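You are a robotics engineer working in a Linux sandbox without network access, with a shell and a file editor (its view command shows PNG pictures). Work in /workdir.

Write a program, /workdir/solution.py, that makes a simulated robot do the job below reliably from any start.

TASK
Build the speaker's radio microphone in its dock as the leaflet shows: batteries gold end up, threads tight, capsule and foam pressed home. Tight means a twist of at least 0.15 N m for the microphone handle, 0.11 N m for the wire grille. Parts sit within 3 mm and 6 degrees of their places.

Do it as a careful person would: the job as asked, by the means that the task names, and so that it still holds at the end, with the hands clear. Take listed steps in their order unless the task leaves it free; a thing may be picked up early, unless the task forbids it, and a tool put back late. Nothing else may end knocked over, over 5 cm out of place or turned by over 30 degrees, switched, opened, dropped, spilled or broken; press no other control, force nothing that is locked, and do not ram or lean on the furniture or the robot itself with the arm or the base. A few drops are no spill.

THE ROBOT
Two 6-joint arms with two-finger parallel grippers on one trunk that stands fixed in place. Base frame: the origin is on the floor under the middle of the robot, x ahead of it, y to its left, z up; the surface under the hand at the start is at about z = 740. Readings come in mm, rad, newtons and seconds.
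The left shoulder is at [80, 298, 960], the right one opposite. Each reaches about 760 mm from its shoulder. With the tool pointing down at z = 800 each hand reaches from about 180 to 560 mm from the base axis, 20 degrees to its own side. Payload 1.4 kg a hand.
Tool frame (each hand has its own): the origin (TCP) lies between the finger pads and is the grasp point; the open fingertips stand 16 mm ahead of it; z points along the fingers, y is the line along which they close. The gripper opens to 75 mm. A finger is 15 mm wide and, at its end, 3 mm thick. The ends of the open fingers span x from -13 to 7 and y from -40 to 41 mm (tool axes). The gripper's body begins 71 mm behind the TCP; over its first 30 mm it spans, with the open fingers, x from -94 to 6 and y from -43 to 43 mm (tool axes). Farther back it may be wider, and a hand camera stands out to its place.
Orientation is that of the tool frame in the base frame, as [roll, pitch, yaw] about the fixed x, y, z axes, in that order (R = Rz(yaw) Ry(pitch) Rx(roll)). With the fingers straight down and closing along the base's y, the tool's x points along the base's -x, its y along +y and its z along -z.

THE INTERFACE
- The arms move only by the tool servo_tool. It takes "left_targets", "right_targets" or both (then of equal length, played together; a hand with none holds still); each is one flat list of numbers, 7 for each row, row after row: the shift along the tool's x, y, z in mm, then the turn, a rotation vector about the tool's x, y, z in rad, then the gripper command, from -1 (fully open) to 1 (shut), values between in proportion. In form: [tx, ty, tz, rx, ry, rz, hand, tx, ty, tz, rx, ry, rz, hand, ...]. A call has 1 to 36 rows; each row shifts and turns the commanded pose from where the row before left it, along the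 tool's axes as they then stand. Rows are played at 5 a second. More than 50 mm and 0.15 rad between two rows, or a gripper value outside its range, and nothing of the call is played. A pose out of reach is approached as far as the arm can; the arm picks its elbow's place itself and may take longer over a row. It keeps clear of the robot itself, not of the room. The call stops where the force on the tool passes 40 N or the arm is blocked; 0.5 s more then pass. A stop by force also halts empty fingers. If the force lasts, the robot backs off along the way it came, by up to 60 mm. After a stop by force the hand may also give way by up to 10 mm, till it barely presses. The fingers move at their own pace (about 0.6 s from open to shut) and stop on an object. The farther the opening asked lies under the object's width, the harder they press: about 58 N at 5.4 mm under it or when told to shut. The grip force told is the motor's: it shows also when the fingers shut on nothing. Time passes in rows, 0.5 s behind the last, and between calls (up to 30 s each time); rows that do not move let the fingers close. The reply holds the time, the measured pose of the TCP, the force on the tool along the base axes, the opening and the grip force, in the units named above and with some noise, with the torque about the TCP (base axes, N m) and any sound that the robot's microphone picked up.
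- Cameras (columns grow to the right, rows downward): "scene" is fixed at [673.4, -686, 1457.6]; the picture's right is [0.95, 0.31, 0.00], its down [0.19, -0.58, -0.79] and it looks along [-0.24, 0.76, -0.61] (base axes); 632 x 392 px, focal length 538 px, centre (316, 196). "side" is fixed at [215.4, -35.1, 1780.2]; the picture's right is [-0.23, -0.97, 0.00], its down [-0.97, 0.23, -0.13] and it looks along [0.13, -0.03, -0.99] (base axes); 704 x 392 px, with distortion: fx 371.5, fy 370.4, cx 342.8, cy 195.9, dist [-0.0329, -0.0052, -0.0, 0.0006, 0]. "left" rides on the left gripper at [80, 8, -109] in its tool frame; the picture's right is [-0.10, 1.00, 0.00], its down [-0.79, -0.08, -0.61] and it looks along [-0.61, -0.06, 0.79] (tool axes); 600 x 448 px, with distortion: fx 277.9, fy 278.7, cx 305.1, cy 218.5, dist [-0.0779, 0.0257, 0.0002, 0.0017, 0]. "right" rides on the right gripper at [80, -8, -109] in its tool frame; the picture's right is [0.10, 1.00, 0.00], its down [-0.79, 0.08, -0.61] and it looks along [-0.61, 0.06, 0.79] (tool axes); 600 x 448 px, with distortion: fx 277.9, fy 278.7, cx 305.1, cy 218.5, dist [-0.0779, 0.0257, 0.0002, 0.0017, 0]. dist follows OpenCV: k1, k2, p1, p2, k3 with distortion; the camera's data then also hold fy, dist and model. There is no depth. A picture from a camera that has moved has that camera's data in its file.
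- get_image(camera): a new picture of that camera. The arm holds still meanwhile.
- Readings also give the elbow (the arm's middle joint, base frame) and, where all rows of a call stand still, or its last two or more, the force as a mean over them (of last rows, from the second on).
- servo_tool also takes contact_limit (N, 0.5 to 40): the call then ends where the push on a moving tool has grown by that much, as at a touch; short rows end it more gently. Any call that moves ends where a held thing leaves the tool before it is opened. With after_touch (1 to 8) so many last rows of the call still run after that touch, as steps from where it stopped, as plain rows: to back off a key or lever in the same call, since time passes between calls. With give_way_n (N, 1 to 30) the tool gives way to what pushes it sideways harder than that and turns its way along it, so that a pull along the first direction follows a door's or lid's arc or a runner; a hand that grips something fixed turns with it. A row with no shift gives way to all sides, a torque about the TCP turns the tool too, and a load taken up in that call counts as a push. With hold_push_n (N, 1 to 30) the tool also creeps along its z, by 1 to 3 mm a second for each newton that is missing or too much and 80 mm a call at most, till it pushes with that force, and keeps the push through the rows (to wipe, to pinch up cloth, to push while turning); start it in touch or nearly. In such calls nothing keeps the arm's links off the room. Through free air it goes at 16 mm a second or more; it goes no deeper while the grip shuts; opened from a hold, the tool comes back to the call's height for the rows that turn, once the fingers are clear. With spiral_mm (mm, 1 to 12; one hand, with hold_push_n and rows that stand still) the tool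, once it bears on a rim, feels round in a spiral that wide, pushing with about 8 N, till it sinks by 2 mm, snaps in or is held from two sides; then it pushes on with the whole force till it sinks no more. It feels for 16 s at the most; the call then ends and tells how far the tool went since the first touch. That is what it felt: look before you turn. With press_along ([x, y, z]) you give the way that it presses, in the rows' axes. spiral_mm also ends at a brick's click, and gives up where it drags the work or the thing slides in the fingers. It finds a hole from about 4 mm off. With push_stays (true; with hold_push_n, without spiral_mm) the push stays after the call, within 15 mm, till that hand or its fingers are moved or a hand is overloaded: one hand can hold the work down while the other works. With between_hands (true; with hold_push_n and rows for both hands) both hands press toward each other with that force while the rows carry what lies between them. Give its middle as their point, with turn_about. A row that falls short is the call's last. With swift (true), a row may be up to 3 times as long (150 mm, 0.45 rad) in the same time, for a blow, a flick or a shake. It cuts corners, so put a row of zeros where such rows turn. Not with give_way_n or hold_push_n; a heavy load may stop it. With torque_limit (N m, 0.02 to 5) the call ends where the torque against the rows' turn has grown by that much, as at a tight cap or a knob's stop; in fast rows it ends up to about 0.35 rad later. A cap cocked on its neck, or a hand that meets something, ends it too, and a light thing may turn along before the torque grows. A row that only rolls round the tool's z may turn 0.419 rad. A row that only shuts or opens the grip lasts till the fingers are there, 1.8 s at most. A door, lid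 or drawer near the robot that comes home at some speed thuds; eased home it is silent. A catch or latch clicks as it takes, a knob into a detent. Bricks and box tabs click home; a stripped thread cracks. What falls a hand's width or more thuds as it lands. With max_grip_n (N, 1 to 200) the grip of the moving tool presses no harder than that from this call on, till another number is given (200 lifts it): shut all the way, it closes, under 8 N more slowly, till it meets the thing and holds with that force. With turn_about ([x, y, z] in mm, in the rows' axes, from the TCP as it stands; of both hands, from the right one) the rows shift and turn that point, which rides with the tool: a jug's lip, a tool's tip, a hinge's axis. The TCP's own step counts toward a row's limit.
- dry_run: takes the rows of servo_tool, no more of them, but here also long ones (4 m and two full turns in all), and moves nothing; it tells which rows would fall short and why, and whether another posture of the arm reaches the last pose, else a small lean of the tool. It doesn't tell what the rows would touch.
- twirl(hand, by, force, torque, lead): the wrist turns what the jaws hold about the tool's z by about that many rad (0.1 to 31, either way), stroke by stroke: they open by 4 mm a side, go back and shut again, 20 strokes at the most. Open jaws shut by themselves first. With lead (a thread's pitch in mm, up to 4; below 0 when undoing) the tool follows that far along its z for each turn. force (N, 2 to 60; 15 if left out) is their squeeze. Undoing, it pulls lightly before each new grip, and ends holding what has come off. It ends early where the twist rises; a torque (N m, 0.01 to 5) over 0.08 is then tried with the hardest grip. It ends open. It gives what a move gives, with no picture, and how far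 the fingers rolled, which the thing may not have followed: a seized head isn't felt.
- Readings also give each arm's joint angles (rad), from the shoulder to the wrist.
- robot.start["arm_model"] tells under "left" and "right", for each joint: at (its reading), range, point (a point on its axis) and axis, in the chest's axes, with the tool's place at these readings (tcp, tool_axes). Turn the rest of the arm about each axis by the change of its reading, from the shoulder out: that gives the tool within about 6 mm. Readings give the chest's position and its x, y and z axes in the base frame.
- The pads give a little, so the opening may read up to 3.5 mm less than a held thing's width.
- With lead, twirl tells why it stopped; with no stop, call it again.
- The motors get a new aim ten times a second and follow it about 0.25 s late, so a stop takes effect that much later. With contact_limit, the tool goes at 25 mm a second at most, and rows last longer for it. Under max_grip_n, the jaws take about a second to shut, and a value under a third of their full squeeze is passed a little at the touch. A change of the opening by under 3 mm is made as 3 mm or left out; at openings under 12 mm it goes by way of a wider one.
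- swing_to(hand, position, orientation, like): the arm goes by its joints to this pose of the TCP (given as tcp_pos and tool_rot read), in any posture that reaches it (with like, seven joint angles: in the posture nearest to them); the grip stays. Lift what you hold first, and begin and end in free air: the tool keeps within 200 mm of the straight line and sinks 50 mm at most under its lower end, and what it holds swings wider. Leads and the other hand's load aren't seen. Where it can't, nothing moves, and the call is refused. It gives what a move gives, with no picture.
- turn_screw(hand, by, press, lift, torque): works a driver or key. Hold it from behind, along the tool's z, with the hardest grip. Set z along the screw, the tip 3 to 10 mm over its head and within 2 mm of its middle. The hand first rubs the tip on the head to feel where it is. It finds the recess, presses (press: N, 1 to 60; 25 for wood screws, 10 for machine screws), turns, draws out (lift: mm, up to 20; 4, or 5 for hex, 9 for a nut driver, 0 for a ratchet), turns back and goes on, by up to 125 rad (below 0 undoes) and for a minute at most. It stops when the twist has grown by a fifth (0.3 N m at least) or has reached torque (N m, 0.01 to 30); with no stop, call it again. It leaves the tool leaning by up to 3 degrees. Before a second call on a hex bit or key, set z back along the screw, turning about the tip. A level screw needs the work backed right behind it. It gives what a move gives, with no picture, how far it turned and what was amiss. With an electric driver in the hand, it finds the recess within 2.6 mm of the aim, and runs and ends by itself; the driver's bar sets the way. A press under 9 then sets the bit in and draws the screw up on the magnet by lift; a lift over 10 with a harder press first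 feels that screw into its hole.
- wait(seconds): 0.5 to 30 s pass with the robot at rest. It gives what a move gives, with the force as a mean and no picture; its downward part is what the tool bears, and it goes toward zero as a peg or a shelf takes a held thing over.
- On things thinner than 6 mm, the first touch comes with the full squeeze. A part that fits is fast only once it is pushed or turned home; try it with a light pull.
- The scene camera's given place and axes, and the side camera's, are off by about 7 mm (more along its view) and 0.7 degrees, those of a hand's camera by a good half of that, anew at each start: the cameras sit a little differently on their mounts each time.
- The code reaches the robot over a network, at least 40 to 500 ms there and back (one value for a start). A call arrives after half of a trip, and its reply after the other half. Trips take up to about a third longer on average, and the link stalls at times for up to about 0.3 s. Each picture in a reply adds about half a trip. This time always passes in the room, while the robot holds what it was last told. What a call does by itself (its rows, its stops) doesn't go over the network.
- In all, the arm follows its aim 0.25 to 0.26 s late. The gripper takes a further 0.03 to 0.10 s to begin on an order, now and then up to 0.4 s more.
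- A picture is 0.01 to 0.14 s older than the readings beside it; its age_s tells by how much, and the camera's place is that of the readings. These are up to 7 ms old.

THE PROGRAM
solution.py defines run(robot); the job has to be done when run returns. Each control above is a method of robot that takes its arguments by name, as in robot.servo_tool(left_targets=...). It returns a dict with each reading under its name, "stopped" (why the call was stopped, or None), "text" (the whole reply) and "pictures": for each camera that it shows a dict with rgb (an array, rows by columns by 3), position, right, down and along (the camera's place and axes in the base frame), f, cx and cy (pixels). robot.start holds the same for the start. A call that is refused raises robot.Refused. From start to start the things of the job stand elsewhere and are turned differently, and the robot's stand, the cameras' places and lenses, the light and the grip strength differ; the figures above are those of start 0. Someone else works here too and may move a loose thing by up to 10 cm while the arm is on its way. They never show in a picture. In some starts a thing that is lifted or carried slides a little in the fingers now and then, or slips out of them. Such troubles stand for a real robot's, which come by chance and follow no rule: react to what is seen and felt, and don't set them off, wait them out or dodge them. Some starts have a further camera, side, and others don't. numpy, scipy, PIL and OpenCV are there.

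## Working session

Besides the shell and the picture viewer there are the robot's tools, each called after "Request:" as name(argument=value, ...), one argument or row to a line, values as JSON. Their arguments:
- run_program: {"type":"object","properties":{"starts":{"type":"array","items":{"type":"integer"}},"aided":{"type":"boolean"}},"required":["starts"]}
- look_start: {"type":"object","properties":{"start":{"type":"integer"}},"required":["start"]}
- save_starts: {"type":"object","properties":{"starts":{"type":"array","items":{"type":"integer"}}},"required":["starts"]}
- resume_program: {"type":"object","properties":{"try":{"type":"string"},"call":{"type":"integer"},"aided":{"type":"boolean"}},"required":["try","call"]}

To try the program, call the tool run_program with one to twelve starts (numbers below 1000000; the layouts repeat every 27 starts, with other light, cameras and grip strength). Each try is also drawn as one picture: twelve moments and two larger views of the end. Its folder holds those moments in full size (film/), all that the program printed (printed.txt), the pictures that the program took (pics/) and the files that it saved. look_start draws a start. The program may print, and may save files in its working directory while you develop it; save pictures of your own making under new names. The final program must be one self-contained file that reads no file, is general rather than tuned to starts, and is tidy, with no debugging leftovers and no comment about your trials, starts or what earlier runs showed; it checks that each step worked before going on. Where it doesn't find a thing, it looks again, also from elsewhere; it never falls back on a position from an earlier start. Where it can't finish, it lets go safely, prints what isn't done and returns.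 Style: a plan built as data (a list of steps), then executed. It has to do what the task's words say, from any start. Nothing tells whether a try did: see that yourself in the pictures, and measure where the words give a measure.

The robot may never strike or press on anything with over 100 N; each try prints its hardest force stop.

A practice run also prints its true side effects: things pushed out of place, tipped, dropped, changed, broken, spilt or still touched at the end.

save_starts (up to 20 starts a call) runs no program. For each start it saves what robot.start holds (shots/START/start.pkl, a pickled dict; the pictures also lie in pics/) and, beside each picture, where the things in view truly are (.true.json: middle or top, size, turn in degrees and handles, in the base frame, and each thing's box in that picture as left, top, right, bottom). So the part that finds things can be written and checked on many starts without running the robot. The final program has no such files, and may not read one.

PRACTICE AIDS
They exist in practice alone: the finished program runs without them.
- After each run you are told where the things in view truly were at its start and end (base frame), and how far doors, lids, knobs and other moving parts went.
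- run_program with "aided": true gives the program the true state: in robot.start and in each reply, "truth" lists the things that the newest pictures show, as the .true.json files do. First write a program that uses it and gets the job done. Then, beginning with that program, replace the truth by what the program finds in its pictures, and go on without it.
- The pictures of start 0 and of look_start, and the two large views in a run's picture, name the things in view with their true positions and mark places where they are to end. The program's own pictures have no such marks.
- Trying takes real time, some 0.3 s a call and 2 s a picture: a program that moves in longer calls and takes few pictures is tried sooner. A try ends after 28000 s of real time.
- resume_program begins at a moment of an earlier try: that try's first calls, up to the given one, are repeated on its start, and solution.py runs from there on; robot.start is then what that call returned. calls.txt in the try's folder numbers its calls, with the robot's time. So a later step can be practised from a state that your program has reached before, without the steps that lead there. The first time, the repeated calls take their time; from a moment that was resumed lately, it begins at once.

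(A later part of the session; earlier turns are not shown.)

```bash
cd /workdir && cat src/f_arm.py src/g_cell.py
```

```text
# ---------------------------------------------------------------- an arm and its hand

MOUNTS = {'left': frame([80.2, 8., -109.4], rot([-.4963, -.5472, 1.6014])),
          'right': frame([80.2, -7.9, -108.4], rot([-.5334, -.4836, 1.4152]))}
FULL_OPENING = 75.
WEIGHTS = {'dock': 3.2, 'handle': 1.}
DEAD_BAND = np.array([3, 13, 4, 2, 3.5, 4.5]) * 1e-3
STIFFNESS = np.array([80, 80, 80, 10, 10, 10])
OFFSET_DOUBT = np.array([12, 15, 15, 60, 25, 45]) * 1e-3
SAG, SAG_DOUBT = np.array([0, 1, 1, 8, 8, 0]) * 1e-3, np.array([0, 2, 3, 6, 6, 6]) * 1e-3
SLOP = np.array([1.8, 1, 1, 1.5, 1.5, 2]) * 1e-3
LEANS = frame(R=rot([size * axis for size in (0, .015, .03, .06, .1, .15, .22, .3)
                     for axis in (*turn(Z, np.arange(8) * np.pi / 4)[:, :3, 0], Z, -Z)]))


class Setback(Exception):
    """An attempt failed in a way that another attempt may mend."""


def hand_balls(opening):
    """Spheres that fill the hand, in tool axes: x, y, z, radius."""
    balls = [(x, y, -86, 16) for x in (-79, -56, -32, -9) for y in (-28, 0, 28)]
    balls += [(-44, 0, -120, 31), (-44, 0, -160, 34), (86, 0, -117, 24)] + [(x, 0, -120, 8) for x in (5, 25, 45)]
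    for z, back, inner, r in ((13.7, -5.7, 0, 1.5), (7, -12, .2, 2.1), (-1, -19, .4, 2.7), (-11, -28, .7, 3.5),
                              (-22, -39, 1.5, 5), (-35, -51, 2.5, 7), (-50, -70, 3.6, 10), (-63, -94, 3.6, 13)):
        for x in np.linspace(back + r, 6.7 - r, 2 if z > 10 else 3 if z > -5 else 4):
            balls += [(x, side * (opening / 2 + inner + r), z, r) for side in (-1, 1)]
    return np.array(balls, float)


class Arm:
    """Joint angles `q` here are the links' true angles; `reading` is what the motors tell."""

    def __init__(self, name, start, belief):
        self.name, self.belief, self.side = name, belief, 1 if name == 'left' else -1
        self.chain = Chain(start['arm_model'][name], start['chest position'])
        self.base = Thing(belief, 'base')
        self.base.put(None, frame(self.chain.foot), [12, 10, 6, .008, .012, .002])
        self.slot = belief.enrol(self, 18)
        belief.cov[self.slot, self.slot] = np.diag(np.r_[OFFSET_DOUBT, SAG_DOUBT, SLOP] ** 2)
        self.errors, self.usual_weight = np.r_[np.zeros(6), SAG, np.zeros(6)], self.chain.weight(self.chain.at)
        self.camera = Thing(belief, 'camera')
        self.camera.put(self, MOUNTS[name], [2.5, 2.5, 4.5, .005, .005, .005])
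        self.fingers = {side: Thing(belief, 'finger', shape, frame(), self) for side, shape in FINGERS.items()}
        self.palm = Thing(belief, 'palm', PALM, frame(), self)
        self.reading, self.camera_offsets, self.woods = self.chain.at, [], []
        self.load, self.grip, self.opening = None, None, FULL_OPENING
        self.read(start)
        self.has_crept(start['pictures'][name])
        self.aim, self.lag, self.droop, self.adrift = self.reading, np.zeros(6), np.zeros(6), False

    def read(self, reply):
        name = self.name
        self.width, self.force = reply[name + '_gripper_width'], np.array(reply[name + '_force'])
        self.twist = reply[name + '_ft_torque'][2]
        self.told = frame(reply[name + '_tcp_pos'], Rotation.from_euler('xyz', reply[name + '_tool_rot']).as_matrix())
        for side, thing in self.fingers.items():
            thing.pose = frame([0, side * self.width / 2, 0])
        joints, finer = np.array(reply[name + '_joint angles'])[JOINTS], self.chain.ik(self.told)
        self.moved_to(finer if np.abs(finer - joints).max() < .01 else joints)

    def holds(self):
        """Tells whether the fingers stand about as far apart as what they were shut on is wide."""
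        return -self.grip.give < self.width - self.grip.width < 5

    def miss(self, goal):
        """How far the hand is off a goal, mm; with a load it is the foot of that which counts, and less so its height."""
        if self.load:
            return norm(unstep(inv(goal @ self.load.pose) @ self.load.world()) * [1, 1, .4, 45, 45, 25])
        return norm(unstep(inv(goal) @ self.pose) * [1, 1, 1, 60, 60, 40])

    def has_crept(self, data):
        """Tells from the camera's place whether the arm has crept since the last reading."""
        axes = rot(rotvec(np.transpose([data['right'], data['down'], data['along']])))
        told = frame(data['position'], axes) @ inv(MOUNTS[self.name])
        self.camera_offsets.append((told - self.told)[:3, 3])
        told = frame(-np.median(self.camera_offsets, 0)) @ told
        return norm(unstep(inv(self.told) @ told) * [1, 1, 1, 150, 150, 150]) > 1.3

    def moved_to(self, reading):
        """The slop in the joints is drawn anew, the more so the farther they went."""
        keep, slop = np.ones(len(self.belief.cov)), np.arange(self.slot.stop - 6, self.slot.stop)
        moved = np.abs(reading - self.reading).max()
        keep[slop] = np.exp(-moved / .4 - min(moved / .05, .15))
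        self.errors = self.errors * keep[self.slot]
        self.belief.cov *= np.outer(keep, keep)
        self.belief.cov[slop, slop] += (1 - keep[slop] ** 2) * SLOP ** 2
        self.reading, self.weight = reading, self.chain.weight(reading) - self.usual_weight
        self.correct(np.zeros(len(keep)))

    def error(self, weight):
        return self.errors[:6] + self.errors[6:12] * weight + self.errors[12:]

    def correct(self, change):
        self.errors = self.errors + change[self.slot]
        self.q = self.reading + self.error(self.weight)
        self.stand = self.base.pose @ frame(-self.chain.foot)
        self.pose, self.twists = self.fk(self.q), adjoint(self.stand) @ self.chain.twists(self.q)

    def world(self):
        return self.pose

    def jacobian(self):
        J = self.base.jacobian()
        J[:, self.slot] = np.c_[self.twists, self.twists * self.weight, self.twists]
        return J

    def fk(self, q):
        return self.stand @ self.chain.fk(q)

    def ik(self, T):
        return self.chain.ik(inv(self.stand) @ T)

    def room(self, q):
        return self.chain.room(q - self.errors[:6])

    def reach(self, T):
        """The joint angles for a tool pose, which is leant a little if it lies just out of reach."""
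        q = self.ik(frame(T[:3, 3]) @ LEANS @ frame(R=T[:3, :3]))
        fine = self.room(q) > .005
        if not fine.any():
            raise Setback(f'the {self.name} hand does not reach')
        return q[fine.argmax()]

    def balls(self, q, opening):
        """Centres of the spheres that fill the hand and the links, and their radii."""
        chain, hand = self.chain, hand_balls(opening)
        L, P = [self.stand @ T for T in chain.links(q)], chain.points
        limbs = [(3, chain.wrist + 62 * chain.axes[4], 42), (3, P[3], 52)]
        limbs += [(2, P[2] + t * (P[3] - P[2]), 42) for t in (0, .25, .5, .75)]
        limbs += [(1, P[1] + t * (P[2] - P[1]), 42) for t in (-.15, .1, .35, .6)]
        centres = np.concatenate([apply(L[5] @ chain.tool, hand[:, :3]),
                                  np.stack([apply(L[k], c) for k, c, _ in limbs], -2)], -2)
        return centres, np.r_[hand[:, 3], [r for _, _, r in limbs]]

    def load_points(self):
        return apply(self.load.pose, self.load.shape.skin) if self.load else None

    def strain(self, q, push):
        """How far the aims must lie off the joints to bear the load and to push with that force, N."""
        tool = self.chain.fk(q)
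        pose, middle = (tool @ self.load.pose, self.load.shape.middle) if self.load else (tool, np.zeros(3))
        lift = WEIGHTS.get(self.load and self.load.name, 0) * Z
        wrench = np.r_[lift + push, np.cross(apply(pose, middle), lift) + np.cross(pose[:3, 3], push)]
        return self.chain.twists(q).T @ wrench / 1000 / STIFFNESS

    def aims(self, path, pace=1., push=0.):
        """The motors' aims, row by row, along a path of joint angles, with friction and droop allowed for.

        `push` is a force downward, or a force vector for each point of the path. The straighter the elbow, the
        longer the arm creeps on, so the last aim is held for that long.
        """
        out, at, lag = [], self.reading, self.lag
        pushes = np.broadcast_to(push if np.ndim(push) else -push * Z, (len(path), 3))
        for q, push in zip(path, pushes):
            goal = q - self.error(self.chain.weight(q) - self.usual_weight)
            lag = np.where(np.abs(goal - at) > .0025, DEAD_BAND * np.sign(goal - at), lag)
            first, last = out[-1] if out else self.aim, goal + lag + self.droop + self.strain(goal, push)
            T = self.chain.fk(np.linspace(first, last, 9))
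            shift = norm(np.diff(T[:, :3, 3], axis=0)).max() * 8
            angle = norm(rotvec((inv(T[:-1]) @ T[1:])[:, :3, :3])).max() * 8
            out += list(np.linspace(first, last, int(max(shift / 40, angle / .135) / pace) + 2)[1:])
            at = goal
        creep = int(min(1.2 / (at[2] - STRAIGHT) ** 2 - .8, 12))
        return np.array(out + out[-1:] * creep), lag

    def rows(self, poses):
        grip = float(np.clip(1 - 2 * self.opening / FULL_OPENING, -1, 1))
        return [[*map(float, unstep(inv(a) @ b)), grip] for a, b in zip(poses, poses[1:])]
# ---------------------------------------------------------------- the robot at its table

PARTS = ['dock', 'barrel', 'battery', 'battery', 'handle', 'six-sided ring', 'channel ring', 'capsule', 'grille', 'foam']
FIXTURES = ['cell holder', 'capsule holder']
SHELF = block(250, 920, 790, 865, 45)


class Cell:
    """Moves the arms clear of what is known, and keeps the belief up to date from pictures."""

    def __init__(self, robot):
        self.robot, self.belief = robot, Belief()
        self.arms = [Arm(name, robot.start, self.belief) for name in ('left', 'right')]
        self.things = [Thing(self.belief, name, SHAPES[name]) for name in PARTS + FIXTURES]
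        self.dock, self.parts = self.things[0], self.things[:len(PARTS)]
        self.low, self.high = np.array([150., -450.]), np.array([480., 450.])
        self.reply, self.heard, self.active = robot.start, '', self.arms[0]

    def other(self, arm):
        return self.arms[arm is self.arms[0]]

    def known(self):
        return [t for t in self.things if t.known]

    def stack(self):
        return [t for t in self.known() if t.name == 'dock' or t.stacked]

    def call(self, control, **arguments):
        try:
            self.reply = getattr(self.robot, control)(**arguments)
        except self.robot.Refused as refusal:
            raise Setback(f'a call was refused: {refusal}') from None
        self.heard += str(self.reply.get('heard', ''))
        for arm in self.arms:
            arm.read(self.reply)
        return self.reply

    def play(self, arm, rows, **options):
        """Plays rows; tells why they stopped, or None."""
        self.active = arm
        for i in range(0, len(rows), 36):
            flat = [number for row in rows[i:i + 36] for number in row]
            stopped = self.call('servo_tool', **{arm.name + '_targets': flat}, **options)['stopped']
            if stopped:
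                arm.aim, arm.adrift = arm.reading, True
                return stopped
        return None

    def anchor(self, arm):
        """A stop leaves the commanded pose in doubt; a swing to where the arm stands sets it anew."""
        arm.aim, arm.droop, arm.adrift = arm.reading, np.zeros(6), False
        self.call('swing_to', hand=arm.name, position=arm.told[:3, 3].tolist(), like=np.insert(arm.aim, 2, 0).tolist(),
                  orientation=Rotation.from_matrix(arm.told[:3, :3]).as_euler('xyz').tolist())

    def follow(self, arm, path, pace=1., free=True, push=0., **options):
        """Moves along joint angles. In free air, what the arm misses its goal by is learnt as droop."""
        aims, lag = arm.aims(path, pace, push)
        stopped = self.play(arm, arm.rows(arm.chain.fk(np.vstack([arm.aim, aims]))), **options)
        arm.lag = lag
        if not stopped:
            arm.aim = aims[-1]
            miss = path[-1] - arm.q
            if free and np.abs(miss).max() > .2:
                arm.aim, arm.adrift = arm.reading, True
                raise Setback(f'the {arm.name} arm did not arrive')
            if free and arm.force[2] < 4:
                arm.droop = np.clip(arm.droop + np.where(np.abs(miss) > .012, .9, .4) * miss, -.06, .06)
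        elif 'torque' not in stopped:
            raise Setback(f'the {arm.name} arm was stopped: {stopped}')
        return stopped

    def slide(self, arm, goal, pace=1., **options):
        """Moves the tool along a straight line."""
        start = arm.world()
        swing = rotvec(goal[:3, :3] @ start[:3, :3].T)
        t = np.linspace(0, 1, int(max(norm((goal - start)[:3, 3]) / 20, norm(swing) / .2)) + 2)[1:, None]
        poses = frame(start[:3, 3] + t * (goal - start)[:3, 3], rot(t * swing) @ start[:3, :3])
        return self.follow(arm, [arm.reach(T) for T in poses], pace, **options)

    def settle(self, arm, goal, within=1.5, tries=3):
        for _ in range(tries):
            if arm.miss(goal) > within:
                self.follow(arm, [arm.reach(goal)])

    def open(self, arm, opening):
        arm.opening, arm.grip = min(opening, FULL_OPENING), None
        self.play(arm, arm.rows([frame()] * 2))

    def clasp(self, arm, grip):
        arm.opening, arm.grip = 0, grip
        self.play(arm, arm.rows([frame()] * 2), max_grip_n=grip.force)

    def clearance(self, arm, q, opening, ignore=(), load=None, alone=False):
        """The least gap, mm, between the arm in each posture and everything else; `load` is points in tool axes."""
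        P, r = arm.balls(q, opening)
        hand, own = slice(0, len(r) - 10), slice(len(r) - 4, len(r))
        gaps = [(norm(P[:, hand, None] - P[:, None, own]) - r[hand, None] - r[own]).min((1, 2))]
        if load is not None:
            P, r = np.concatenate([apply(arm.fk(q), load), P], 1), np.r_[np.zeros(len(load)), r]
        if not alone:
            other = self.other(arm)
            Q, s = other.balls(other.q, other.width)
            Q, s, big = Q[s > 9], s[s > 9], r > 9
            gaps.append((norm(P[:, big, None] - Q) - r[big, None] - s).min((1, 2)) - 25)
        x, y, height = P[..., 0], P[..., 1], P[..., 2] - TABLE
        beside = np.maximum(self.low[1] - y, y - self.high[1])
        field = np.min([(self.high[0] + 15 + .7 * height - x) * .8, np.maximum(60 - beside, height - 90)], 0)
        gaps += [(field - r).min(1), (SHELF.gap(P) - r)[:, :-4].min(1)]
        gaps.append((height - r * np.where(r > 4, 1.4, 1))[:, r > 0].min(1) * 2 + 6)
        for thing in self.things:
            if thing.known and thing not in ignore and thing is not arm.load:
                gaps.append((thing.shape.gap(apply(inv(thing.world()), P)) - r).min(1))
        return np.min(gaps, 0)

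    def back_off(self, arm):
        """Lifts the hand straight up till it and its load are clear."""
        Q = arm.ik(raised(arm.world(), np.arange(0, 130, 10)))
        Q = Q[np.cumprod(arm.room(Q) > -.02) > 0]
        if len(Q) > 1:
            clear = self.clearance(arm, Q, arm.width, load=arm.load_points()) > 15
            self.follow(arm, Q[:max(clear.argmax() if clear.any() else len(Q), 2) + 1], .4, free=False)

    def route(self, arm, goal):
        """The shortest clear way by the joints to that posture, over up to two stops."""
        start, opening, load = arm.q, max(arm.width, arm.opening), arm.load_points()
        stops = []
        for q in (start, goal):
            T = arm.fk(q)
            inward = unit((arm.base.pose[:3, 3] - T[:3, 3]) * [1, 1, 0])
            stops += [arm.ik(frame(up * Z + back * inward) @ T)
                      for up, back in ((50, 0), (110, 0), (170, 0), (0, 70), (70, 70), (140, 140), (50, -60))]
            stops += [np.r_[q[0], *bends, np.pi / 2, q[5]] for bends in ((0, 1.7, 1.35), (.1, 1.25, 1.1), (.5, .85, .8))]
        stops = [q for q in stops if arm.room(q) > .02]
        ways = [[]] + [[a] for a in stops] + [[a, b] for a in stops for b in stops if a is not b]
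        ways = [np.array([start, *way, goal]) for way in ways]
        ends = self.clearance(arm, np.array([start, goal]), opening, load=load)
        best, best_slack = None, -np.inf
        for way in sorted(ways, key=lambda w: norm(np.diff(w, axis=0) * [1, 1, 1, .6, .6, .3]).sum()):
            Q = np.vstack([np.linspace(a, b, int(np.abs((b - a) * [1, 1, 1, .6, .6, .4]).max() / .04) + 2)
                           for a, b in zip(way, way[1:])])
            P = arm.fk(Q)[:, :3, 3]
            need = np.min([0 * P[:, 0] + 30, *(ends[i] - 3 + .2 * norm(P - P[i]) for i in (0, -1))], 0)
            slack = (self.clearance(arm, Q, opening, load=load) - need).min()
            if load is not None:
                L = apply(arm.fk(Q), load)
                overhang = self.low[0] - 15 - L[..., 0].mean(1).min()
                slack = min(slack, (L[..., 2].min(1) - TABLE - need + 10).min(), -min(overhang / 10, 10))
            if slack > best_slack:
                best, best_slack = way[1:], slack
            if slack >= 0:
                break
        if best_slack < -12:
            raise Setback(f'the {arm.name} arm has no clear way')
        return best

    def travel(self, arm, goal):
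        if arm.adrift:
            self.anchor(arm)
        self.follow(arm, self.route(arm, goal), .45 if arm.load else 1)

    def park(self, arm):
        goal = arm.ik(frame(arm.base.pose[:3, 3] * [1, 1, 0] + 1010 * Z) @ turn(Z, .9 * arm.side) @ frame(240 * X) @ DOWN)
        if np.abs(goal - arm.q).max() > .2:
            self.travel(arm, goal)

    def bodies(self):
        return self.things + [body for arm in self.arms for body in (arm.palm, *arm.fingers.values())]

    def look(self, arm):
        """Takes a picture and fuses all that is recognised in it."""
        for _ in range(4):
            data = self.robot.get_image(camera=arm.name)['pictures'][arm.name]
            if not arm.has_crept(data):
                break
            self.call('wait', seconds=.5)
        view = View(Picture(data, arm.woods), arm.camera, self.bodies())
        if not arm.load:
            for thing in arm.fingers.values():
                fit = view.fit(thing)
                if fit and fit.score > .6:
                    view.adopt(thing, fit)
        view.align(self.things)
        for thing in sorted(self.known(), key=lambda t: -t.shape.size / norm(apply(view.placed(t), t.shape.middle))):
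            view.track(thing)
        return view
```

```bash
cd /workdir && cat src/h_finding.py
```

```text
# ---------------------------------------------------------------- finding things

SURVEY = [(290, 330, 980, 0, 0), (420, 340, 980, 15, 25), (440, 190, 960, -40, 28),
          (400, 30, 950, -15, 25), (280, 30, 960, -55, 0), (270, 170, 970, 15, -3)]
SLOPES = {'dock': [0], 'barrel': [0, 90, 180], 'battery': [0, 90, 180], 'handle': [90, 0, 180], 'six-sided ring': [0],
          'channel ring': [0], 'capsule': [90, 180, 0], 'grille': [0, 79, 100, 119, 140, 159, 180],
          'foam': [0, 90, 120, 150, 180], 'cell holder': [0], 'capsule holder': [0]}
REVERSIBLE = ['barrel', 'battery', 'handle', 'capsule']
DEPTH = 220
Sighting = namedtuple('Sighting', 'score name view pixel attitude level')


def resting(shape, place, attitude=np.eye(4)):
    """The pose on the table with that attitude and the shape's middle over `place`."""
    lowest = apply(attitude, shape.points - shape.middle)[:, 2].min()
    return frame([*place[:2], TABLE - lowest]) @ attitude @ frame(-shape.middle)


def attitudes(name, perched):
    """The ways in which a thing may rest on the table or on something else, each as a list of its turns."""
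    shape = SHAPES[name]
    for slope in np.radians(range(0, 181 if shape.height > 10 else 91, 18) if perched else SLOPES[name]):
        if np.sin(slope) < .01:
            yield turn(Z, np.radians(np.arange(0, 360 / shape.folds, 12) if shape.folds else [0])) @ turn(Y, slope)
        else:
            rolls = turn(Z, np.arange(4) * np.pi / 2 / shape.folds if shape.folds else [0])
            yield (SPINS[:, None] @ turn(Y, slope) @ rolls).reshape(-1, 4, 4)


class Finder(Cell):
    """Finds things as patches of their colour that nothing known explains, and vets each find in other pictures."""

    def missing(self):
        return [t for t in self.things if t.pose is None]

    def recall(self, view):
        view.camera.parent.moved_to(view.reading)

    def return_to_now(self):
        for arm in self.arms:
            arm.read(self.reply)

    def under(self, view, pixel, shape, attitude, level=None):
        """The pose whose middle shows at that pixel, resting on the table or with the middle at that level."""
        C = view.camera.world()
        ray = C[:3, :3] @ view.picture.ray(pixel)
        lowest = apply(resting(shape, (0, 0), attitude), shape.middle)[2]
        lift = max(level - lowest, 0) if level else 0
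        return raised(resting(shape, C[:3, 3] + ray * (lowest + lift - C[2, 3]) / min(ray[2], -.05), attitude), lift)

    def explained(self, view, bodies):
        """The pixels that those bodies cover."""
        mask = np.zeros(view.picture.classes.shape, np.uint8)
        for body in bodies:
            for solid in body.shape.solids if body.known else ():
                P = apply(view.placed(body), solid.points)
                P = P[P[:, 2] > .5 * norm(P[:, :2])]
                if len(P) > 2:
                    cv2.fillConvexPoly(mask, cv2.convexHull(np.round(view.picture.pixel(P)).astype(np.int32)), 1)
        return cv2.dilate(mask, np.ones((5, 5), np.uint8)) > 0

    def patches(self, view, name, free):
        """The middles of the patches that have about the colour and size of that thing."""
        shape, pic, C = SHAPES[name], view.picture, view.camera.world()
        mask = (np.isin(pic.classes, shape.colours[shape.colours != OTHER]) & free).astype(np.uint8)
        mask = cv2.morphologyEx(mask, cv2.MORPH_CLOSE, np.ones((3, 3), np.uint8))
        if shape.radius > 20:
            mask = cv2.morphologyEx(mask, cv2.MORPH_OPEN, np.ones((3, 3), np.uint8))
        for u, v, w, h, area in cv2.connectedComponentsWithStats(mask)[2][1:]:
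            if area >= 20:
                pixel = np.array([u + (w - 1) / 2, v + (h - 1) / 2])
                middle = apply(self.under(view, pixel, shape, frame()), shape.middle)
                corners = unit(pic.ray(pixel + np.array([[-w, 0], [w, 0], [0, -h], [0, h]]) / 2))
                span = norm(corners[::2] - corners[1::2]).max() * norm(middle - C[:3, 3])
                if 120 < middle[0] < 820 and abs(middle[1]) < 620 and .7 < span / shape.size < 2.6:
                    yield pixel

    def sight(self, view, name, pixel, level=None):
        """The pose of that thing which fits best round a pixel."""
        shape, to_camera, found = SHAPES[name], inv(view.camera.world()), []
        sigma = [3, 3, 10, .15, .15, .15] if level else [3, 3, 5, .05, .05, .15]
        for rank, turns in enumerate(attitudes(name, level)):
            W = self.under(view, pixel, shape, turns[0], level)
            blockers, middle, tries = view.blockers(shape, to_camera @ W), apply(W, shape.middle), []
            reach = int(min(3 + .35 * shape.size * view.picture.focal[0] / apply(to_camera, middle)[2], 25))
            for attitude in turns:
                line = view.outline(shape, to_camera @ frame(middle) @ attitude @ frame(-shape.middle), blockers, 4)
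                if line and line.share > .5:
                    tries.append((*view.search(line.pixels, line.normals, (reach / 3.5) ** 2 * np.eye(2)), attitude))
            for shift, _, attitude in sorted(tries, key=lambda t: -t[1])[:3]:
                W = self.under(view, pixel + shift, shape, attitude, level)
                A = adjoint(inv(W) @ frame(apply(W, shape.middle)))
                fit = view.fit_shape(shape, to_camera @ W, blockers, A * np.square(sigma) @ A.T)
                if fit and fit.count > 20:
                    W = W @ step(fit.step)
                    found.append(Sighting(fit.score * fit.share ** .5 * (.93 if rank and not level else 1), name, view,
                                          view.picture.pixel(apply(to_camera @ W, shape.middle)),
                                          frame(R=W[:3, :3]) if level else attitude, level))
        return max(found, key=lambda s: s.score, default=None)

    def vet(self, thing, sighting, views):
        """Takes a sighting into the belief, whichever way round fits better, if most pictures bear it out."""
        before, view = self.belief.snapshot(), sighting.view
        best, best_score = before, .55 if sighting.level else 0
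        for attitude in (sighting.attitude, sighting.attitude @ DOWN)[:1 + (thing.name in REVERSIBLE)]:
            self.belief.restore(before)
            self.recall(view)
            thing.lay(self.under(view, sighting.pixel, thing.shape, attitude, sighting.level), 60, .2)
            if sighting.level:
                thing.loosen(thing.spread([0, 0, 8, .15, .15, 0], frame(thing.middle())))
            view.pin(thing, sighting.pixel, 2)
            scores = []
            for other in sorted(views, key=lambda v: (v.camera is not view.camera, norm(v.reading - view.reading))):
                self.recall(other)
                other.track(thing)
                if other.shows(thing):
                    scores.append(other.seen[thing].score)
            if np.sum(np.array(scores) > .5) >= max(2, .55 * len(scores)) and np.mean(scores) > best_score:
                best, best_score = self.belief.snapshot(), np.mean(scores)
        self.belief.restore(best)

    def hunt(self, views):
        """Looks on the table for all missing things in those pictures."""
        sightings = []
        for view in views:
            self.recall(view)
            free = ~self.explained(view, view.bodies)
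            for name in dict.fromkeys(t.name for t in self.missing()):
                sightings += [self.sight(view, name, pixel) for pixel in self.patches(view, name, free)]
        vetted = []
        for s in sorted((s for s in sightings if s and s.score > .4), key=lambda s: -s.score):
            thing = next((t for t in self.missing() if t.name == s.name), None)
            if thing and vetted.count(thing) < 6:
                self.recall(s.view)
                middles = [apply(s.view.placed(t), t.shape.middle) for t in self.known()]
                if all(norm(np.cross(m, unit(s.view.picture.ray(s.pixel)))) > 12 for m in middles):
                    vetted.append(thing)
                    self.vet(thing, s, views)
        self.return_to_now()

    def hunt_perched(self, views, thing):
        """Looks for a part that leans or lies on something, where the lines of sight to patches of its colour meet."""
        lines, places, colours = [], [], set(thing.shape.colours) - {OTHER}
        for view in views:
            self.recall(view)
            C, free = view.camera.world(), ~self.explained(view, [b for b in view.bodies if colours & set(b.shape.colours)])
            lines += [(view, pixel, C[:3, 3], unit(C[:3, :3] @ view.picture.ray(pixel)))
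                      for pixel in self.patches(view, thing.name, free)]
        for view, pixel, eye, ray in lines:
            P = eye + np.outer((TABLE + np.arange(4, 220, 3) - eye[2]) / min(ray[2], -.05), ray)
            support = sum(np.exp(-(2 * norm(np.cross(P - e, r)) / thing.shape.size) ** 2) for _, _, e, r in lines)
            support *= np.min([t.shape.gap(apply(inv(t.world()), P)) for t in self.known()], 0) < thing.shape.size + 5
            places.append((support.max(), view, pixel, P[support.argmax(), 2]))
        for support, view, pixel, level in sorted(places, key=lambda p: -p[0])[:5]:
            if support > 1.3 and thing.pose is None:
                self.recall(view)
                sighting = self.sight(view, thing.name, pixel, level)
                if sighting and sighting.score > .4:
                    self.vet(thing, sighting, views)
        self.return_to_now()

    def sweep(self, shift=(0, 0, 0), yaw=0):
        """Pictures of the whole table from both hands."""
        views = []
        for arm in self.arms:
            self.park(self.other(arm))
            arm.opening = FULL_OPENING
            for x, y, z, heading, tilt in SURVEY:
                q = arm.ik(frame(np.add([x, y * arm.side, z], shift)) @ turn(Z, np.radians(heading + yaw) * arm.side)
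                           @ turn(Y, -np.radians(tilt)) @ DOWN)
                if arm.room(q) > .02 and self.clearance(arm, q[None], FULL_OPENING)[0] > 20:
                    self.travel(arm, q)
                    views.append(self.look(arm))
        return views

    def measure_field(self, views):
        """The field is where the things stand, widened to both sides as far as the table shows bare wood."""
        known = self.known()
        middles = np.array([t.middle()[:2] for t in known])
        self.low, self.high = middles.min(0), middles.max(0)
        self.high[0] = max(t.middle()[0] + t.shape.radius * (t.pose[2, 2] > .9) for t in known)
        xs, ys = np.arange(self.low[0], self.low[0] + DEPTH, 6), np.arange(-480, 480, 6)
        P = np.stack(np.meshgrid(xs, ys, [TABLE]), -1).reshape(-1, 3)
        bare = np.min([t.shape.gap(apply(inv(t.world()), P)) for t in known], 0) < 12
        for view in views:
            self.recall(view)
            Q = apply(inv(view.camera.world()), P)
            uv = view.picture.pixel(Q)
            bare |= (Q[:, 2] > .7 * norm(Q[:, :2])) & view.picture.inside(uv) & (view.picture.class_at(uv) == WOOD)
        ends = np.r_[-480, ys[bare.reshape(len(ys), -1).mean(1) < .9], 480]
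        self.low[1] = min(self.low[1], ends[ends < self.low[1]].max(initial=-480) + 12)
        self.high[1] = max(self.high[1], ends[ends > self.high[1]].min(initial=480) - 12)
        self.return_to_now()

    def seek(self, views, perched):
        for _ in range(2):
            self.hunt(views)
        for thing in self.missing() if perched else ():
            if thing.name in PARTS[1:]:
                self.hunt_perched(views, thing)

    def survey(self, wanted, views=(), perched=False):
        """Looks the table over, and again from other places as long as one of those things is missing."""
        found = list(views)
        for shift, yaw in (((0, 0, 0), 0), ((25, 40, -15), 30), ((25, -40, -15), -25)):
            if any(thing.pose is None for thing in wanted):
                found += self.sweep(shift, yaw)
                self.seek(found[-24:], perched)
        return found

    def inspect(self, place):
        """Pictures of a place from as different sides as the nearer arm can take."""
        arm = min(self.arms, key=lambda arm: norm(place - arm.base.pose[:3, 3]))
        self.park(self.other(arm))
        arm.opening = FULL_OPENING
        T = SPINS[::2, None, None] @ turn(Y, np.radians([0, -20, -40]))[:, None] @ DOWN @ SPINS[::6] @ frame(-140 * Z)
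        Q = arm.ik(frame(place) @ T.reshape(-1, 4, 4))
        Q = Q[arm.room(Q) > .05]
        Q = Q[self.clearance(arm, Q, FULL_OPENING) > 25] if len(Q) else Q
        eyes = apply(arm.fk(Q), arm.camera.pose[:3, 3])
        novelty, views = 100 + norm((eyes - place)[:, :2]) / 2, []
        for _ in range(3 * (len(Q) > 0)):
            i = (novelty - 15 * norm(Q - arm.q)).argmax()
            novelty = np.minimum(novelty, norm(eyes - eyes[i]))
            self.travel(arm, Q[i])
            views.append(self.look(arm))
        return views

    def review(self, place):
        """Looks at a place, forgets the things that are not where they were, and seeks them.

        What sits on a forgotten thing is taken to have gone with it. A joined part counts as loose again only if it
        turns up well away from its seat or, while it is not yet fast, askew.
        """
        views, doubted = self.inspect(place), []
        for thing in self.known():
            scores = [v.seen[thing].score for v in views if v.shows(thing)]
            if thing.known and scores and np.median(scores) < (.25 if thing.stacked and thing.done else .45):
                doubted.append((thing, thing.parent, thing.pose, thing.world()))
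                thing.pose = None
        self.seek(views, perched=True)
        self.survey(self.parts, views, perched=True)
        for thing, parent, pose, before in doubted:
            if thing.pose is None:
                unmoved = parent or thing.name not in PARTS[1:]
            else:
                moved = norm(thing.middle() - apply(before, thing.shape.middle))
                askew = moved > 4 or abs(thing.world()[:3, 2] @ before[:3, 2]) < .985
                unmoved = parent and moved < 20 and (thing.done or thing.turned or thing.snapped or not askew)
            if unmoved:
                thing.put(parent, pose, [1, 1, 1, .02, .02, .1])
            elif parent or len(self.stack()) == 1:
                thing.done = False
        for thing in self.things:
            thing.done &= not thing.stacked or thing.parent.done
```

```bash
cd /workdir && cat src/i_planning.py src/j_handling.py
```

```text
# ---------------------------------------------------------------- choosing grasps

PITCHES = np.radians([0, 7, -7, *range(15, 136, 15), *range(-15, -136, -15)])
PAD_SPOTS = [(0, 0), (0, 6), (0, 11), (2, 13), (-2, 13)]
HOP, SHOVE = 7., 35.
TIP = frame([-.5, 0, -15.2])
Hold = namedtuple('Hold', 'pose cost slant')
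Grip = namedtuple('Grip', 'width give force holds leeway', defaults=[2.2])
Goal = namedtuple('Goal', 'pose rise')
Grasps = namedtuple('Grasps', 'poses cost slant grip opening')
Choice = namedtuple('Choice', 'cost arm grasp grip opening direct')


def across(*heights):
    return [Hold(frame(h * Z) @ turn(Y, pitch) @ DOWN @ frame([-x, 0, -ahead]), ahead / 12 + .1 * i, abs(pitch))
            for i, h in enumerate(heights) for pitch in PITCHES for x, ahead in PAD_SPOTS]


def endwise(length):
    return [Hold(frame(length / 2 * Z) @ turn(X, side * np.pi / 2) @ frame([-x, 0, -ahead]), 4 + ahead / 12, np.pi)
            for side in (-1, 1) for x, ahead in PAD_SPOTS]


def by_wall(radius):
    """One fingertip in the bore, only half way down, so that the ring can start onto the neck."""
    return [Hold(frame([0, side * radius, 4.6 + 3 * abs(pitch)]) @ turn(Y, pitch) @ DOWN @ frame([1, 0, -15.2]), 0, abs(pitch))
            for side in (-1, 1) for pitch in np.radians([0, -7, 7, -15])]


# A part is joined in its first grip, slanted by SLANTS at most if that can be helped; a second grip only shifts it.
GRIPS = {
    'dock': [Grip(62, 5, 58, across(24))],
    'barrel': [Grip(36, 5, 45, across(56, 42))],
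    'battery': [Grip(13.4, 4, 25, across(42, 28)), Grip(50, 5, 15, endwise(50))],
    'handle': [Grip(38, 5, 58, across(66, 45))],
    'six-sided ring': [Grip(8, 6, 10, by_wall(18), 1.2), Grip(44, 16, 4, across(5))],
    'channel ring': [Grip(39.7, 5, 15, across(5))],
    'capsule': [Grip(22.4, 4, 45, across(20)), Grip(32, 5, 20, endwise(32))],
    'grille': [Grip(47.4, 6, 40, across(27))],
    'foam': [Grip(58.5, 20, 3, across(20))],
}
SLANTS = {'dock': .9, 'barrel': .7, 'battery': .7, 'handle': 1.6, 'six-sided ring': .3, 'channel ring': .6,
          'capsule': 1.6, 'grille': .6, 'foam': .8}


def grasps(name, grip, spare):
    """Tool poses on a part, by spin and kind, with the cost of each and each kind's slant to the part's axis."""
    shape, opening = SHAPES[name], min(grip.width + spare, FULL_OPENING)
    G, cost, slant = (np.array(column) for column in zip(*grip.holds))
    balls = hand_balls(opening + 7 * (shape.folds == 6))
    clear = ((shape.gap(apply(G, balls[:, :3])) - balls[:, 3]).min(1) > 1) | (G[:, 1, 3] ** 2 > 100) & (shape.folds == 6)
    on_flats = (np.arange(24) % 4 == 2) | (shape.folds != 6)
    return Grasps(SPINS[:, None] @ G[clear], np.where(on_flats[:, None], cost[clear], np.inf), slant[clear], grip, opening)


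def headroom(shape, W, T):
    """How far the hand must rise from T for its fingertips to clear a shape at W."""
    top = apply(W, shape.skin)[..., 2].max(-1)
    return np.maximum(top - apply(T, [[-6, 0, 15], [7, 0, 15]])[..., 2].min(-1) + 14, 40)


def sunk(T, opening):
    """How far the hand would reach into the table at each tool pose."""
    balls = hand_balls(opening)
    lowest = (T[..., 2, :3] @ balls[:, :3].T - balls[:, 3] * np.where(balls[:, 3] > 4, 1.5, 1)).min(-1)
    return TABLE + .4 - lowest - T[..., 2, 3]


class Planner(Finder):
    """Finds the hand and grasp that bring a part to its goal, by way of the table where no single grasp serves."""

    def strain(self, arm, T, rise, opening):
        """A cost for working at each tool pose and `rise` above it; endless where that cannot be done."""
        fine = (sunk(T, opening) <= 0) & (T[..., 2, 2] < .05)
        T, rise = T[fine], np.broadcast_to(rise, fine.shape)[fine]
        cost = np.full(fine.shape, np.inf)
        if len(T):
            room = np.minimum(arm.room(arm.ik(T)), arm.room(arm.ik(raised(T, rise))))
            tight = 8 * np.maximum(.15 - room, 0) + 300 * np.maximum(.045 - room, 0)
            cost[fine] = np.where(room > .006, tight + 2 * (1 + T[:, 2, 2]), np.inf)
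        return cost

    def crowding(self, arm, T, rise, opening, own=(), close=()):
        """A cost for the nearness of things on the way down to each tool pose; fingers may come near `close` ones."""
        gap = np.full(len(T), np.inf)
        for share in (0, .5, 1):
            q = np.nan_to_num(arm.ik(raised(T, share * np.asarray(rise))))
            gap = np.minimum(gap, self.clearance(arm, q, opening, [*own, *close], alone=True))
        balls = hand_balls(opening)
        for thing in close:
            if thing not in own:
                gaps = thing.shape.gap(apply(inv(thing.world()) @ raised(T, 3), balls[:, :3])) - balls[:, 3]
                gap = np.minimum(gap, (gaps + np.where(balls[:, 3] < 4, 3, -3)).min(1).clip(max=5) * 3 - 6)
        return np.where(gap > 0, np.maximum(14 - gap, 0) / 5 + 3 * np.maximum(4 - gap, 0), np.inf)

    def workable(self, arm, T, rise, opening, own=(), close=()):
        cost = self.strain(arm, T, rise, opening)
        fine = np.isfinite(cost)
        if fine.any():
            cost[fine] += self.crowding(arm, T[fine], np.broadcast_to(rise, fine.shape)[fine], opening, own, close)
        return cost

    def free_spots(self, thing, margin):
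        """Places on the table among the things, with the gap that a thing's middle would have there."""
        xs = np.arange(self.low[0] + margin / 6, min(self.high[0] - margin, self.low[0] + DEPTH), 12)
        ys = np.arange(self.low[1] + margin, self.high[1] - margin, 12)
        P = np.stack(np.meshgrid(xs, ys, [TABLE + 5]), -1).reshape(-1, 3)
        others = [t for t in self.known() if t is not thing and not t.parent]
        gaps = [norm((P - t.middle())[:, :2]) - t.shape.radius - 45 * (t.name == 'dock')
                if t.pose[2, 2] > .9 and t.name in PARTS else t.shape.gap(apply(inv(t.pose), P)) for t in others]
        return P, np.min(gaps, 0)

    def way_stations(self, thing):
        """Poses in which a part may be set down to be taken anew, upright or lying, each with a cost."""
        P, gap = self.free_spots(thing, 25)
        gap = gap - max(thing.shape.size, 30)
        reach = np.sort([norm((P - arm.base.pose[:3, 3])[:, :2]) for arm in self.arms], 0)
        cost = np.maximum(45 - gap, 0) / 12 + np.maximum(reach[1] - 430, 0) / 120 + np.abs(reach[0] - 380) / 150
        cost += sum(3 * (norm((P - place)[:, :2]) < 50) for place in thing.stops) + np.where(gap < 8, np.inf, 0)
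        stations, upright = [], thing.world()[2, 2] > .9
        for rank in range(8):
            i = cost.argmin()
            if np.isfinite(cost[i]):
                extra = max(45 - gap[i], 0) / 12
                stations.append((resting(thing.shape, P[i]), extra))
                stations += [(resting(thing.shape, P[i], spin @ turn(Y, np.radians(slope))), extra + 1 + 9 * upright)
                             for spin in SPINS[::3] for slope in {79, 90, 119} & set(SLOPES[thing.name]) if rank < 3]
                cost[norm(P - P[i]) < 70] = np.inf
        return stations

    def strains(self, thing, pose, grasp):
        """By arm, spin and kind of grasp, the cost of holding the part at that pose."""
        T = pose @ grasp.poses
        return np.array([self.strain(arm, T, headroom(thing.shape, pose, T), grasp.opening) for arm in self.arms])

    def finishes(self, thing, goal, grasp):
        """Likewise for its goal, where it may be turned about its axis as its seat allows."""
        slant, T = SLANTS[thing.name], goal.pose @ grasp.poses
        rise, fit = np.maximum(headroom(thing.shape, goal.pose, T), goal.rise), grasp.slant < 1.9
        cost = np.full((2, *rise.shape), np.inf)
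        for a, arm in enumerate(self.arms):
            cost[a][:, fit] = self.workable(arm, T[:, fit], rise[:, fit], grasp.grip.width + 8, [thing], self.stack())
        cost += np.where(grasp.slant > slant, 11 + 3 * (grasp.slant - slant), 4 * (grasp.slant / slant) ** 2)
        return np.minimum(cost, np.roll(cost, 12, 1)) if thing.name == 'barrel' else cost.min(1, keepdims=True)

    def detours(self, thing, goal):
        """The way stations, each with the cost of going on from there to the goal."""
        stations, grasp = self.way_stations(thing), grasps(thing.name, GRIPS[thing.name][0], 16)
        onward = end = self.finishes(thing, goal, grasp).min(1, keepdims=True)
        there = [self.strains(thing, pose, grasp).min(1, keepdims=True) + extra for pose, extra in stations]
        for _ in range(2):
            rest = [(cost + grasp.cost.min(0) + onward).min() + HOP for cost in there]
            onward = np.min([end] + [cost + r for cost, r in zip(there, rest)], 0)
        return [(pose, extra + r) for (pose, extra), r in zip(stations, rest) if np.isfinite(r)]

    def cheapest(self, thing, grasp, onward, best, direct):
        """Improves on a choice if one of these grasps, with that cost of going on, can."""
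        W, near = thing.world(), self.stack() if thing.parent else ()
        for arm, total in zip(self.arms, self.strains(thing, W, grasp) + grasp.cost + onward):
            order = np.argsort(total, None)
            for first in range(0, len(order), 100):
                i = np.unravel_index(order[first:first + 100], total.shape)
                if total[i][0] < best.cost:
                    T = W @ grasp.poses[i]
                    cost = total[i] + self.crowding(arm, T, headroom(thing.shape, W, T), grasp.opening, [thing], near)
                    if cost.min() < best.cost:
                        best = Choice(cost.min(), arm, grasp.poses[i][cost.argmin()], grasp.grip, grasp.opening, direct)
        return best

    def choose(self, thing, goal=None):
        """The best way to take a part for that goal or, with none, to set it aside; and where it may be set down."""
        kinds = [(grasps(thing.name, grip, spare), penalty) for grip in GRIPS[thing.name] for spare, penalty in ((20, 0), (9, 4))]
        best, stations = Choice(np.inf, None, None, None, None, False), []
        for grasp, penalty in kinds[:2] if goal else ():
            if best.cost > penalty + 2:
                best = self.cheapest(thing, grasp, self.finishes(thing, goal, grasp) + penalty, best, True)
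        if best.cost > HOP + 2:
            stations = self.detours(thing, goal) if goal else self.way_stations(thing)
            for grasp, penalty in kinds if stations else ():
                if best.cost > HOP + penalty + 2:
                    onward = [self.strains(thing, pose, grasp).min(1, keepdims=True) + rest for pose, rest in stations]
                    best = self.cheapest(thing, grasp, np.min(onward, 0) + penalty, best, False)
        return best, stations

    def hindrance(self, thing, goal, cost):
        """A loose part without which this one could be taken at a much lower cost."""
        loose = [t for t in self.known() if t.name in PARTS[1:] and t is not thing and not t.parent]
        for other in sorted(loose, key=lambda t: norm(t.middle() - thing.middle()))[:3]:
            pose, other.pose = other.pose, None
            freed = self.choose(thing, goal)[0].cost
            other.pose = pose
            if freed + HOP + 3 < cost and self.choose(other)[0].cost < 10:
                return other
        return None

    def leeway(self, thing, shift=np.zeros(3)):
        """The gap that a part would have to the other things if it were shifted."""
        P = apply(thing.world(), thing.shape.skin) + shift
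        return min(t.shape.gap(apply(inv(t.world()), P)).min() for t in self.known() if t is not thing)

    def best_shove(self, thing):
        """The arm, its first pose and the stroke with which shut fingertips push a part into the open."""
        middle, top = thing.middle(), apply(thing.world(), thing.shape.skin)[:, 2].max()
        turns = (SPINS[::2, None] @ turn(Y, np.radians([0, -20, -40])) @ DOWN @ SPINS[::6, None, None] @ TIP).reshape(-1, 4, 4)
        best, best_cost = None, 40
        for way in SPINS[:, :3, 0]:
            end = (middle + SHOVE * way)[:2]
            if self.leeway(thing, 10 * way) > self.leeway(thing) - 2 and (end > self.low).all() and (end < self.high).all():
                gain = min(self.leeway(thing, SHOVE * way), 25) - 8 * abs(way @ thing.world()[:3, 2])
                for extra, level in ((0, max(top - 7, middle[2])), (3, middle[2] - 2)):
                    line = np.r_[middle[:2], level] - np.outer(np.arange(80), way)
                    T = frame(line[(thing.shape.gap(apply(inv(thing.world()), line)) > 10).argmax()]) @ turns
                    for arm in self.arms:
                        cost = self.workable(arm, T, 45, 0) + extra - gain
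                        if cost.min() < best_cost:
                            cost += self.workable(arm, frame((SHOVE + 5) * way) @ T, 45, 0, [thing])
                            if cost.min() < best_cost:
                                best, best_cost = (arm, T[cost.argmin()], (SHOVE + 5) * way), cost.min()
        return best

    def shadow(self, thing, P):
        """What it would cost to fetch a part with the microphone standing at each of those places."""
        grip = GRIPS[thing.name][-(thing.shape.folds == 6)]
        grasp, costs = grasps(thing.name, grip, 12), [np.full(len(P), 40)]
        T = thing.world() @ grasp.poses
        for arm in self.arms:
            hop = np.clip((norm((P - arm.base.pose[:3, 3])[:, :2]) - 420) / 100, 0, 1)
            cost = self.strain(arm, T, 40, grasp.opening) + grasp.cost
            fine = np.flatnonzero(np.isfinite(cost))
            fine = fine[::len(fine) // 150 + 1]
            if len(fine):
                poses, askew = T.reshape(-1, 4, 4)[fine], grasp.slant[fine % T.shape[1]] > SLANTS[thing.name]
                cost = cost.ravel()[fine] + self.crowding(arm, poses, 40, grasp.opening, [thing, self.dock])
                centres, r = arm.balls(arm.ik(poses), grasp.opening)
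                for C, c, regrasp in zip(centres[:, r > 6], cost, askew):
                    width = np.where(C[:, 2] - r[r > 6] < TABLE + 25, 56, 28) + r[r > 6] - 300 * (C[:, 2] > TABLE + 270)
                    gap = (norm(P[:, None, :2] - C[:, :2]) - width).min(1)
                    costs.append(c + np.where(gap > 4, np.maximum(30 - gap, 0) / 10, 30) + HOP * np.maximum(hop, regrasp))
        return np.min(costs, 0)

    def site(self, dock):
        """Where the dock should stand: in good reach from above, and out of the way to the other parts."""
        P, gap = self.free_spots(dock, 56)
        P, gap = np.vstack([P[gap > 64], dock.middle()]), np.r_[gap[gap > 64], 100]
        reach = np.min([norm((P - arm.base.pose[:3, 3])[:, :2]) for arm in self.arms], 0)
        cost = np.maximum(reach - 330, 0) ** 2 / 400 + np.maximum(270 - reach, 0) / 5
        cost += np.maximum(90 - gap, 0) / 10 + np.maximum(290 - P[:, 0], 0) / 8
        cost[:-1] += HOP
        for thing in self.known():
            if thing.name in PARTS[1:]:
                cost += self.shadow(thing, P)
        return frame([*P[cost.argmin(), :2], TABLE])
# ---------------------------------------------------------------- picking and placing

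class Handler(Planner):
    def refit(self, view, thing):
        """Seeks a held part that has slid or swung in the fingers."""
        pose, tries = thing.pose, []
        for swing in np.radians(np.arange(-60, 61, 12)):
            thing.pose = turn(Y, swing) @ pose
            fit = view.fit(thing, 6 * thing.play())
            tries.append((fit.score * fit.share ** .2 - .15 * abs(swing) if fit else 0, thing.pose))
        score, moved = max(tries, key=lambda t: t[0])
        thing.pose = pose
        if score > max(view.seen[thing].score + .1, .45):
            thing.pose, thing.sighted = moved, False
            thing.loosen(6 * thing.play())
            view.track(thing)

    def confirm(self, arm, *things):
        """Takes a picture, and makes sure that those things and the load, unless squashed, are where they should be."""
        for _ in range(2):
            if arm.load and not arm.holds():
                raise Setback(f'the {arm.load.name} has slipped out')
            view, load = self.look(arm), arm.load if arm.load and arm.grip.give < 10 else None
            if view.shows(load, .15) and view.seen[load].score < .45 and not load.shape.ball:
                self.refit(view, load)
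            astray = [t for t in (load, *things) if view.shows(t, .3) and view.seen[t].score < .35]
            if not astray:
                return view
            self.call('wait', seconds=1)
        raise Setback(f'the {astray[0].name} is not where it should be')

    def locate(self, arm, thing):
        """Looks at a part till it stands still, and takes it to lie the other way round if it shows better so."""
        for _ in range(4):
            before = thing.middle()
            view = self.confirm(arm, thing)
            if norm(thing.middle() - before) < 4:
                break
        if thing.name in REVERSIBLE and not thing.parent and view.shows(thing):
            belief, score = self.belief.snapshot(), view.seen[thing].score
            thing.lay(thing.pose @ turn(Y, np.pi, thing.shape.middle), 6, .15)
            view.track(thing)
            if not view.shows(thing) or view.seen[thing].score < score + .12:
                self.belief.restore(belief)

    def come_down(self, arm, goal):
        """Lowers the open hand, the last stretch slowly."""
        self.slide(arm, raised(goal, 9), .45)
        self.slide(arm, goal, .15)
        self.settle(arm, goal, 3, 3)
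        if norm((arm.world() - goal)[:3, 3]) > 6:
            raise Setback(f'something is in the way of the {arm.name} hand')

    def pick(self, thing, choice):
        """Takes a part up; tells whether it still lay as the grasp was chosen for."""
        arm, planned = choice.arm, thing.world() @ choice.grasp
        self.park(self.other(arm))
        arm.opening = choice.opening
        rise = headroom(thing.shape, thing.world(), planned)
        self.travel(arm, arm.reach(raised(planned, rise)))
        self.locate(arm, thing)
        if norm(unstep(inv(planned) @ thing.world() @ choice.grasp) * [1, 1, 1, 40, 40, 40]) > 12:
            return False
        self.settle(arm, raised(thing.world() @ choice.grasp, rise), 4, 2)
        self.come_down(arm, thing.world() @ choice.grasp)
        self.confirm(arm, thing)
        goal = thing.world() @ choice.grasp
        self.settle(arm, goal, choice.grip.leeway, 4)
        self.clasp(arm, choice.grip)
        if not arm.holds():
            raise Setback(f'the {thing.name} was missed')
        held = inv(arm.world()) @ thing.world()
        axis, middle = held[:3, 2], apply(held, thing.shape.middle)
        squared = unit(axis * ([0, 1, 0] if abs(axis[1]) > .7 else [1, 0, 1]))
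        aside = apply(inv(choice.grasp), thing.shape.middle)[1]
        swings = np.multiply([.01 + abs(aside) / 400, .025, .03], not thing.shape.ball)
        thing.put(arm, frame((aside - middle[1]) * Y) @ turn(np.cross(axis, squared), 1., middle) @ held,
                  [1, .3 + abs(aside) / 25, .8, *swings], frame(middle))
        arm.load, thing.seat = thing, None
        self.slide(arm, raised(goal, rise), .5)
        self.settle(arm, raised(goal, rise), 6, 2)
        self.confirm(arm)
        return True

    def carry(self, arm, poses, rise, cost=0):
        """Brings the held part over the best of those poses, and tells which that is."""
        thing = arm.load
        T = poses @ inv(thing.pose)
        drop = np.clip(sunk(T, arm.width + 8) + .01, 0, 6)
        rises = np.maximum(headroom(thing.shape, poses, T), rise)
        cost = cost + drop + self.workable(arm, raised(T, drop), rises - drop, arm.width + 8, [thing], self.stack())
        cost += .3 * np.abs(np.nan_to_num(arm.ik(T)[:, 5]))
        i = cost.argmin()
        if not np.isfinite(cost[i]):
            raise Setback(f'the {thing.name} cannot be put there as it is held')
        self.travel(arm, arm.reach(raised(T[i], rise)))
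        return i

    def let_go(self, arm, thing, spare=16):
        """Opens, and lifts the hand clear of the part."""
        self.open(arm, arm.grip.width + spare if arm.grip else arm.opening)
        arm.load = None
        self.slide(arm, raised(arm.world(), headroom(thing.shape, thing.world(), arm.world())), .45)

    def set_down(self, arm, stations, blind=False):
        """Puts the held part on the table at the best of those poses, each given with a cost."""
        thing = arm.load
        poses = np.concatenate([pose @ SPINS for pose, _ in stations])
        pose = poses[self.carry(arm, poses, 40, np.repeat([cost for _, cost in stations], len(SPINS)))]
        if not blind:
            self.confirm(arm)
        goal = pose @ inv(thing.pose)
        self.slide(arm, raised(goal, 8), .45)
        self.settle(arm, raised(goal, 8), 3, 1)
        self.slide(arm, raised(goal, -2.5), .12, free=False)
        self.follow(arm, [arm.q], free=False, push=WEIGHTS.get(thing.name, 0) + .5)
        thing.lay(pose, 3, .06)
        thing.stops.append(thing.middle())
        self.let_go(arm, thing)
        self.confirm(arm, thing)

    def shove(self, thing):
        """Pushes a part that lies hemmed in out into the open, or tips one that stands on its head, if it can."""
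        low = not thing.parent and thing.middle()[2] < TABLE + 55
        if low and (self.leeway(thing) < 12 or thing.pose[2, 2] < -.9) and (shove := self.best_shove(thing)):
            arm, first, stroke = shove
            self.park(self.other(arm))
            arm.opening = 0
            self.travel(arm, arm.reach(raised(first, 45)))
            self.confirm(arm, thing)
            self.come_down(arm, first)
            self.slide(arm, frame(stroke) @ first, .12, free=False)
            thing.pose = None
            raise Setback(f'the {thing.name} had to be pushed clear')

    def fetch(self, thing, goal):
        """Gets a part into a hand that can take it to its goal."""
        for _ in range(8):
            part, (choice, stations) = thing, self.choose(thing, goal)
            if choice.cost > 2.5 * HOP and (other := self.hindrance(thing, goal, choice.cost)):
                part, (choice, stations) = other, self.choose(other)
            if choice.cost > 3.5 * HOP:
                self.shove(thing)
            if not choice.arm:
                raise Setback(f'no hand can take the {thing.name}')
            if self.pick(part, choice):
                if choice.direct:
                    return choice.arm
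                self.set_down(choice.arm, stations)
        raise Setback(f'the {thing.name} does not come into a fit grasp')

    def free_hand(self, arm, blind):
        """Sets down what the hand still holds, in a steady pose if it can, opens it and lifts it clear."""
        thing = arm.load
        if thing and (not arm.holds() or 'left the tool' in str(self.reply.get('stopped'))):
            thing.pose = thing.parent = arm.load = None
        if arm.grip and not arm.load:
            self.open(arm, arm.width + 14)
        self.back_off(arm)
        if arm.load:
            stations, hanging = self.way_stations(thing), SPINS[::6] @ DOWN @ frame(R=thing.pose[:3, :3])
            anyhow = [(resting(thing.shape, pose[:3, 3], attitude), cost + 40)
                      for pose, cost in stations if pose[2, 2] > .9 for attitude in hanging]
            self.set_down(arm, stations + anyhow, blind)
```

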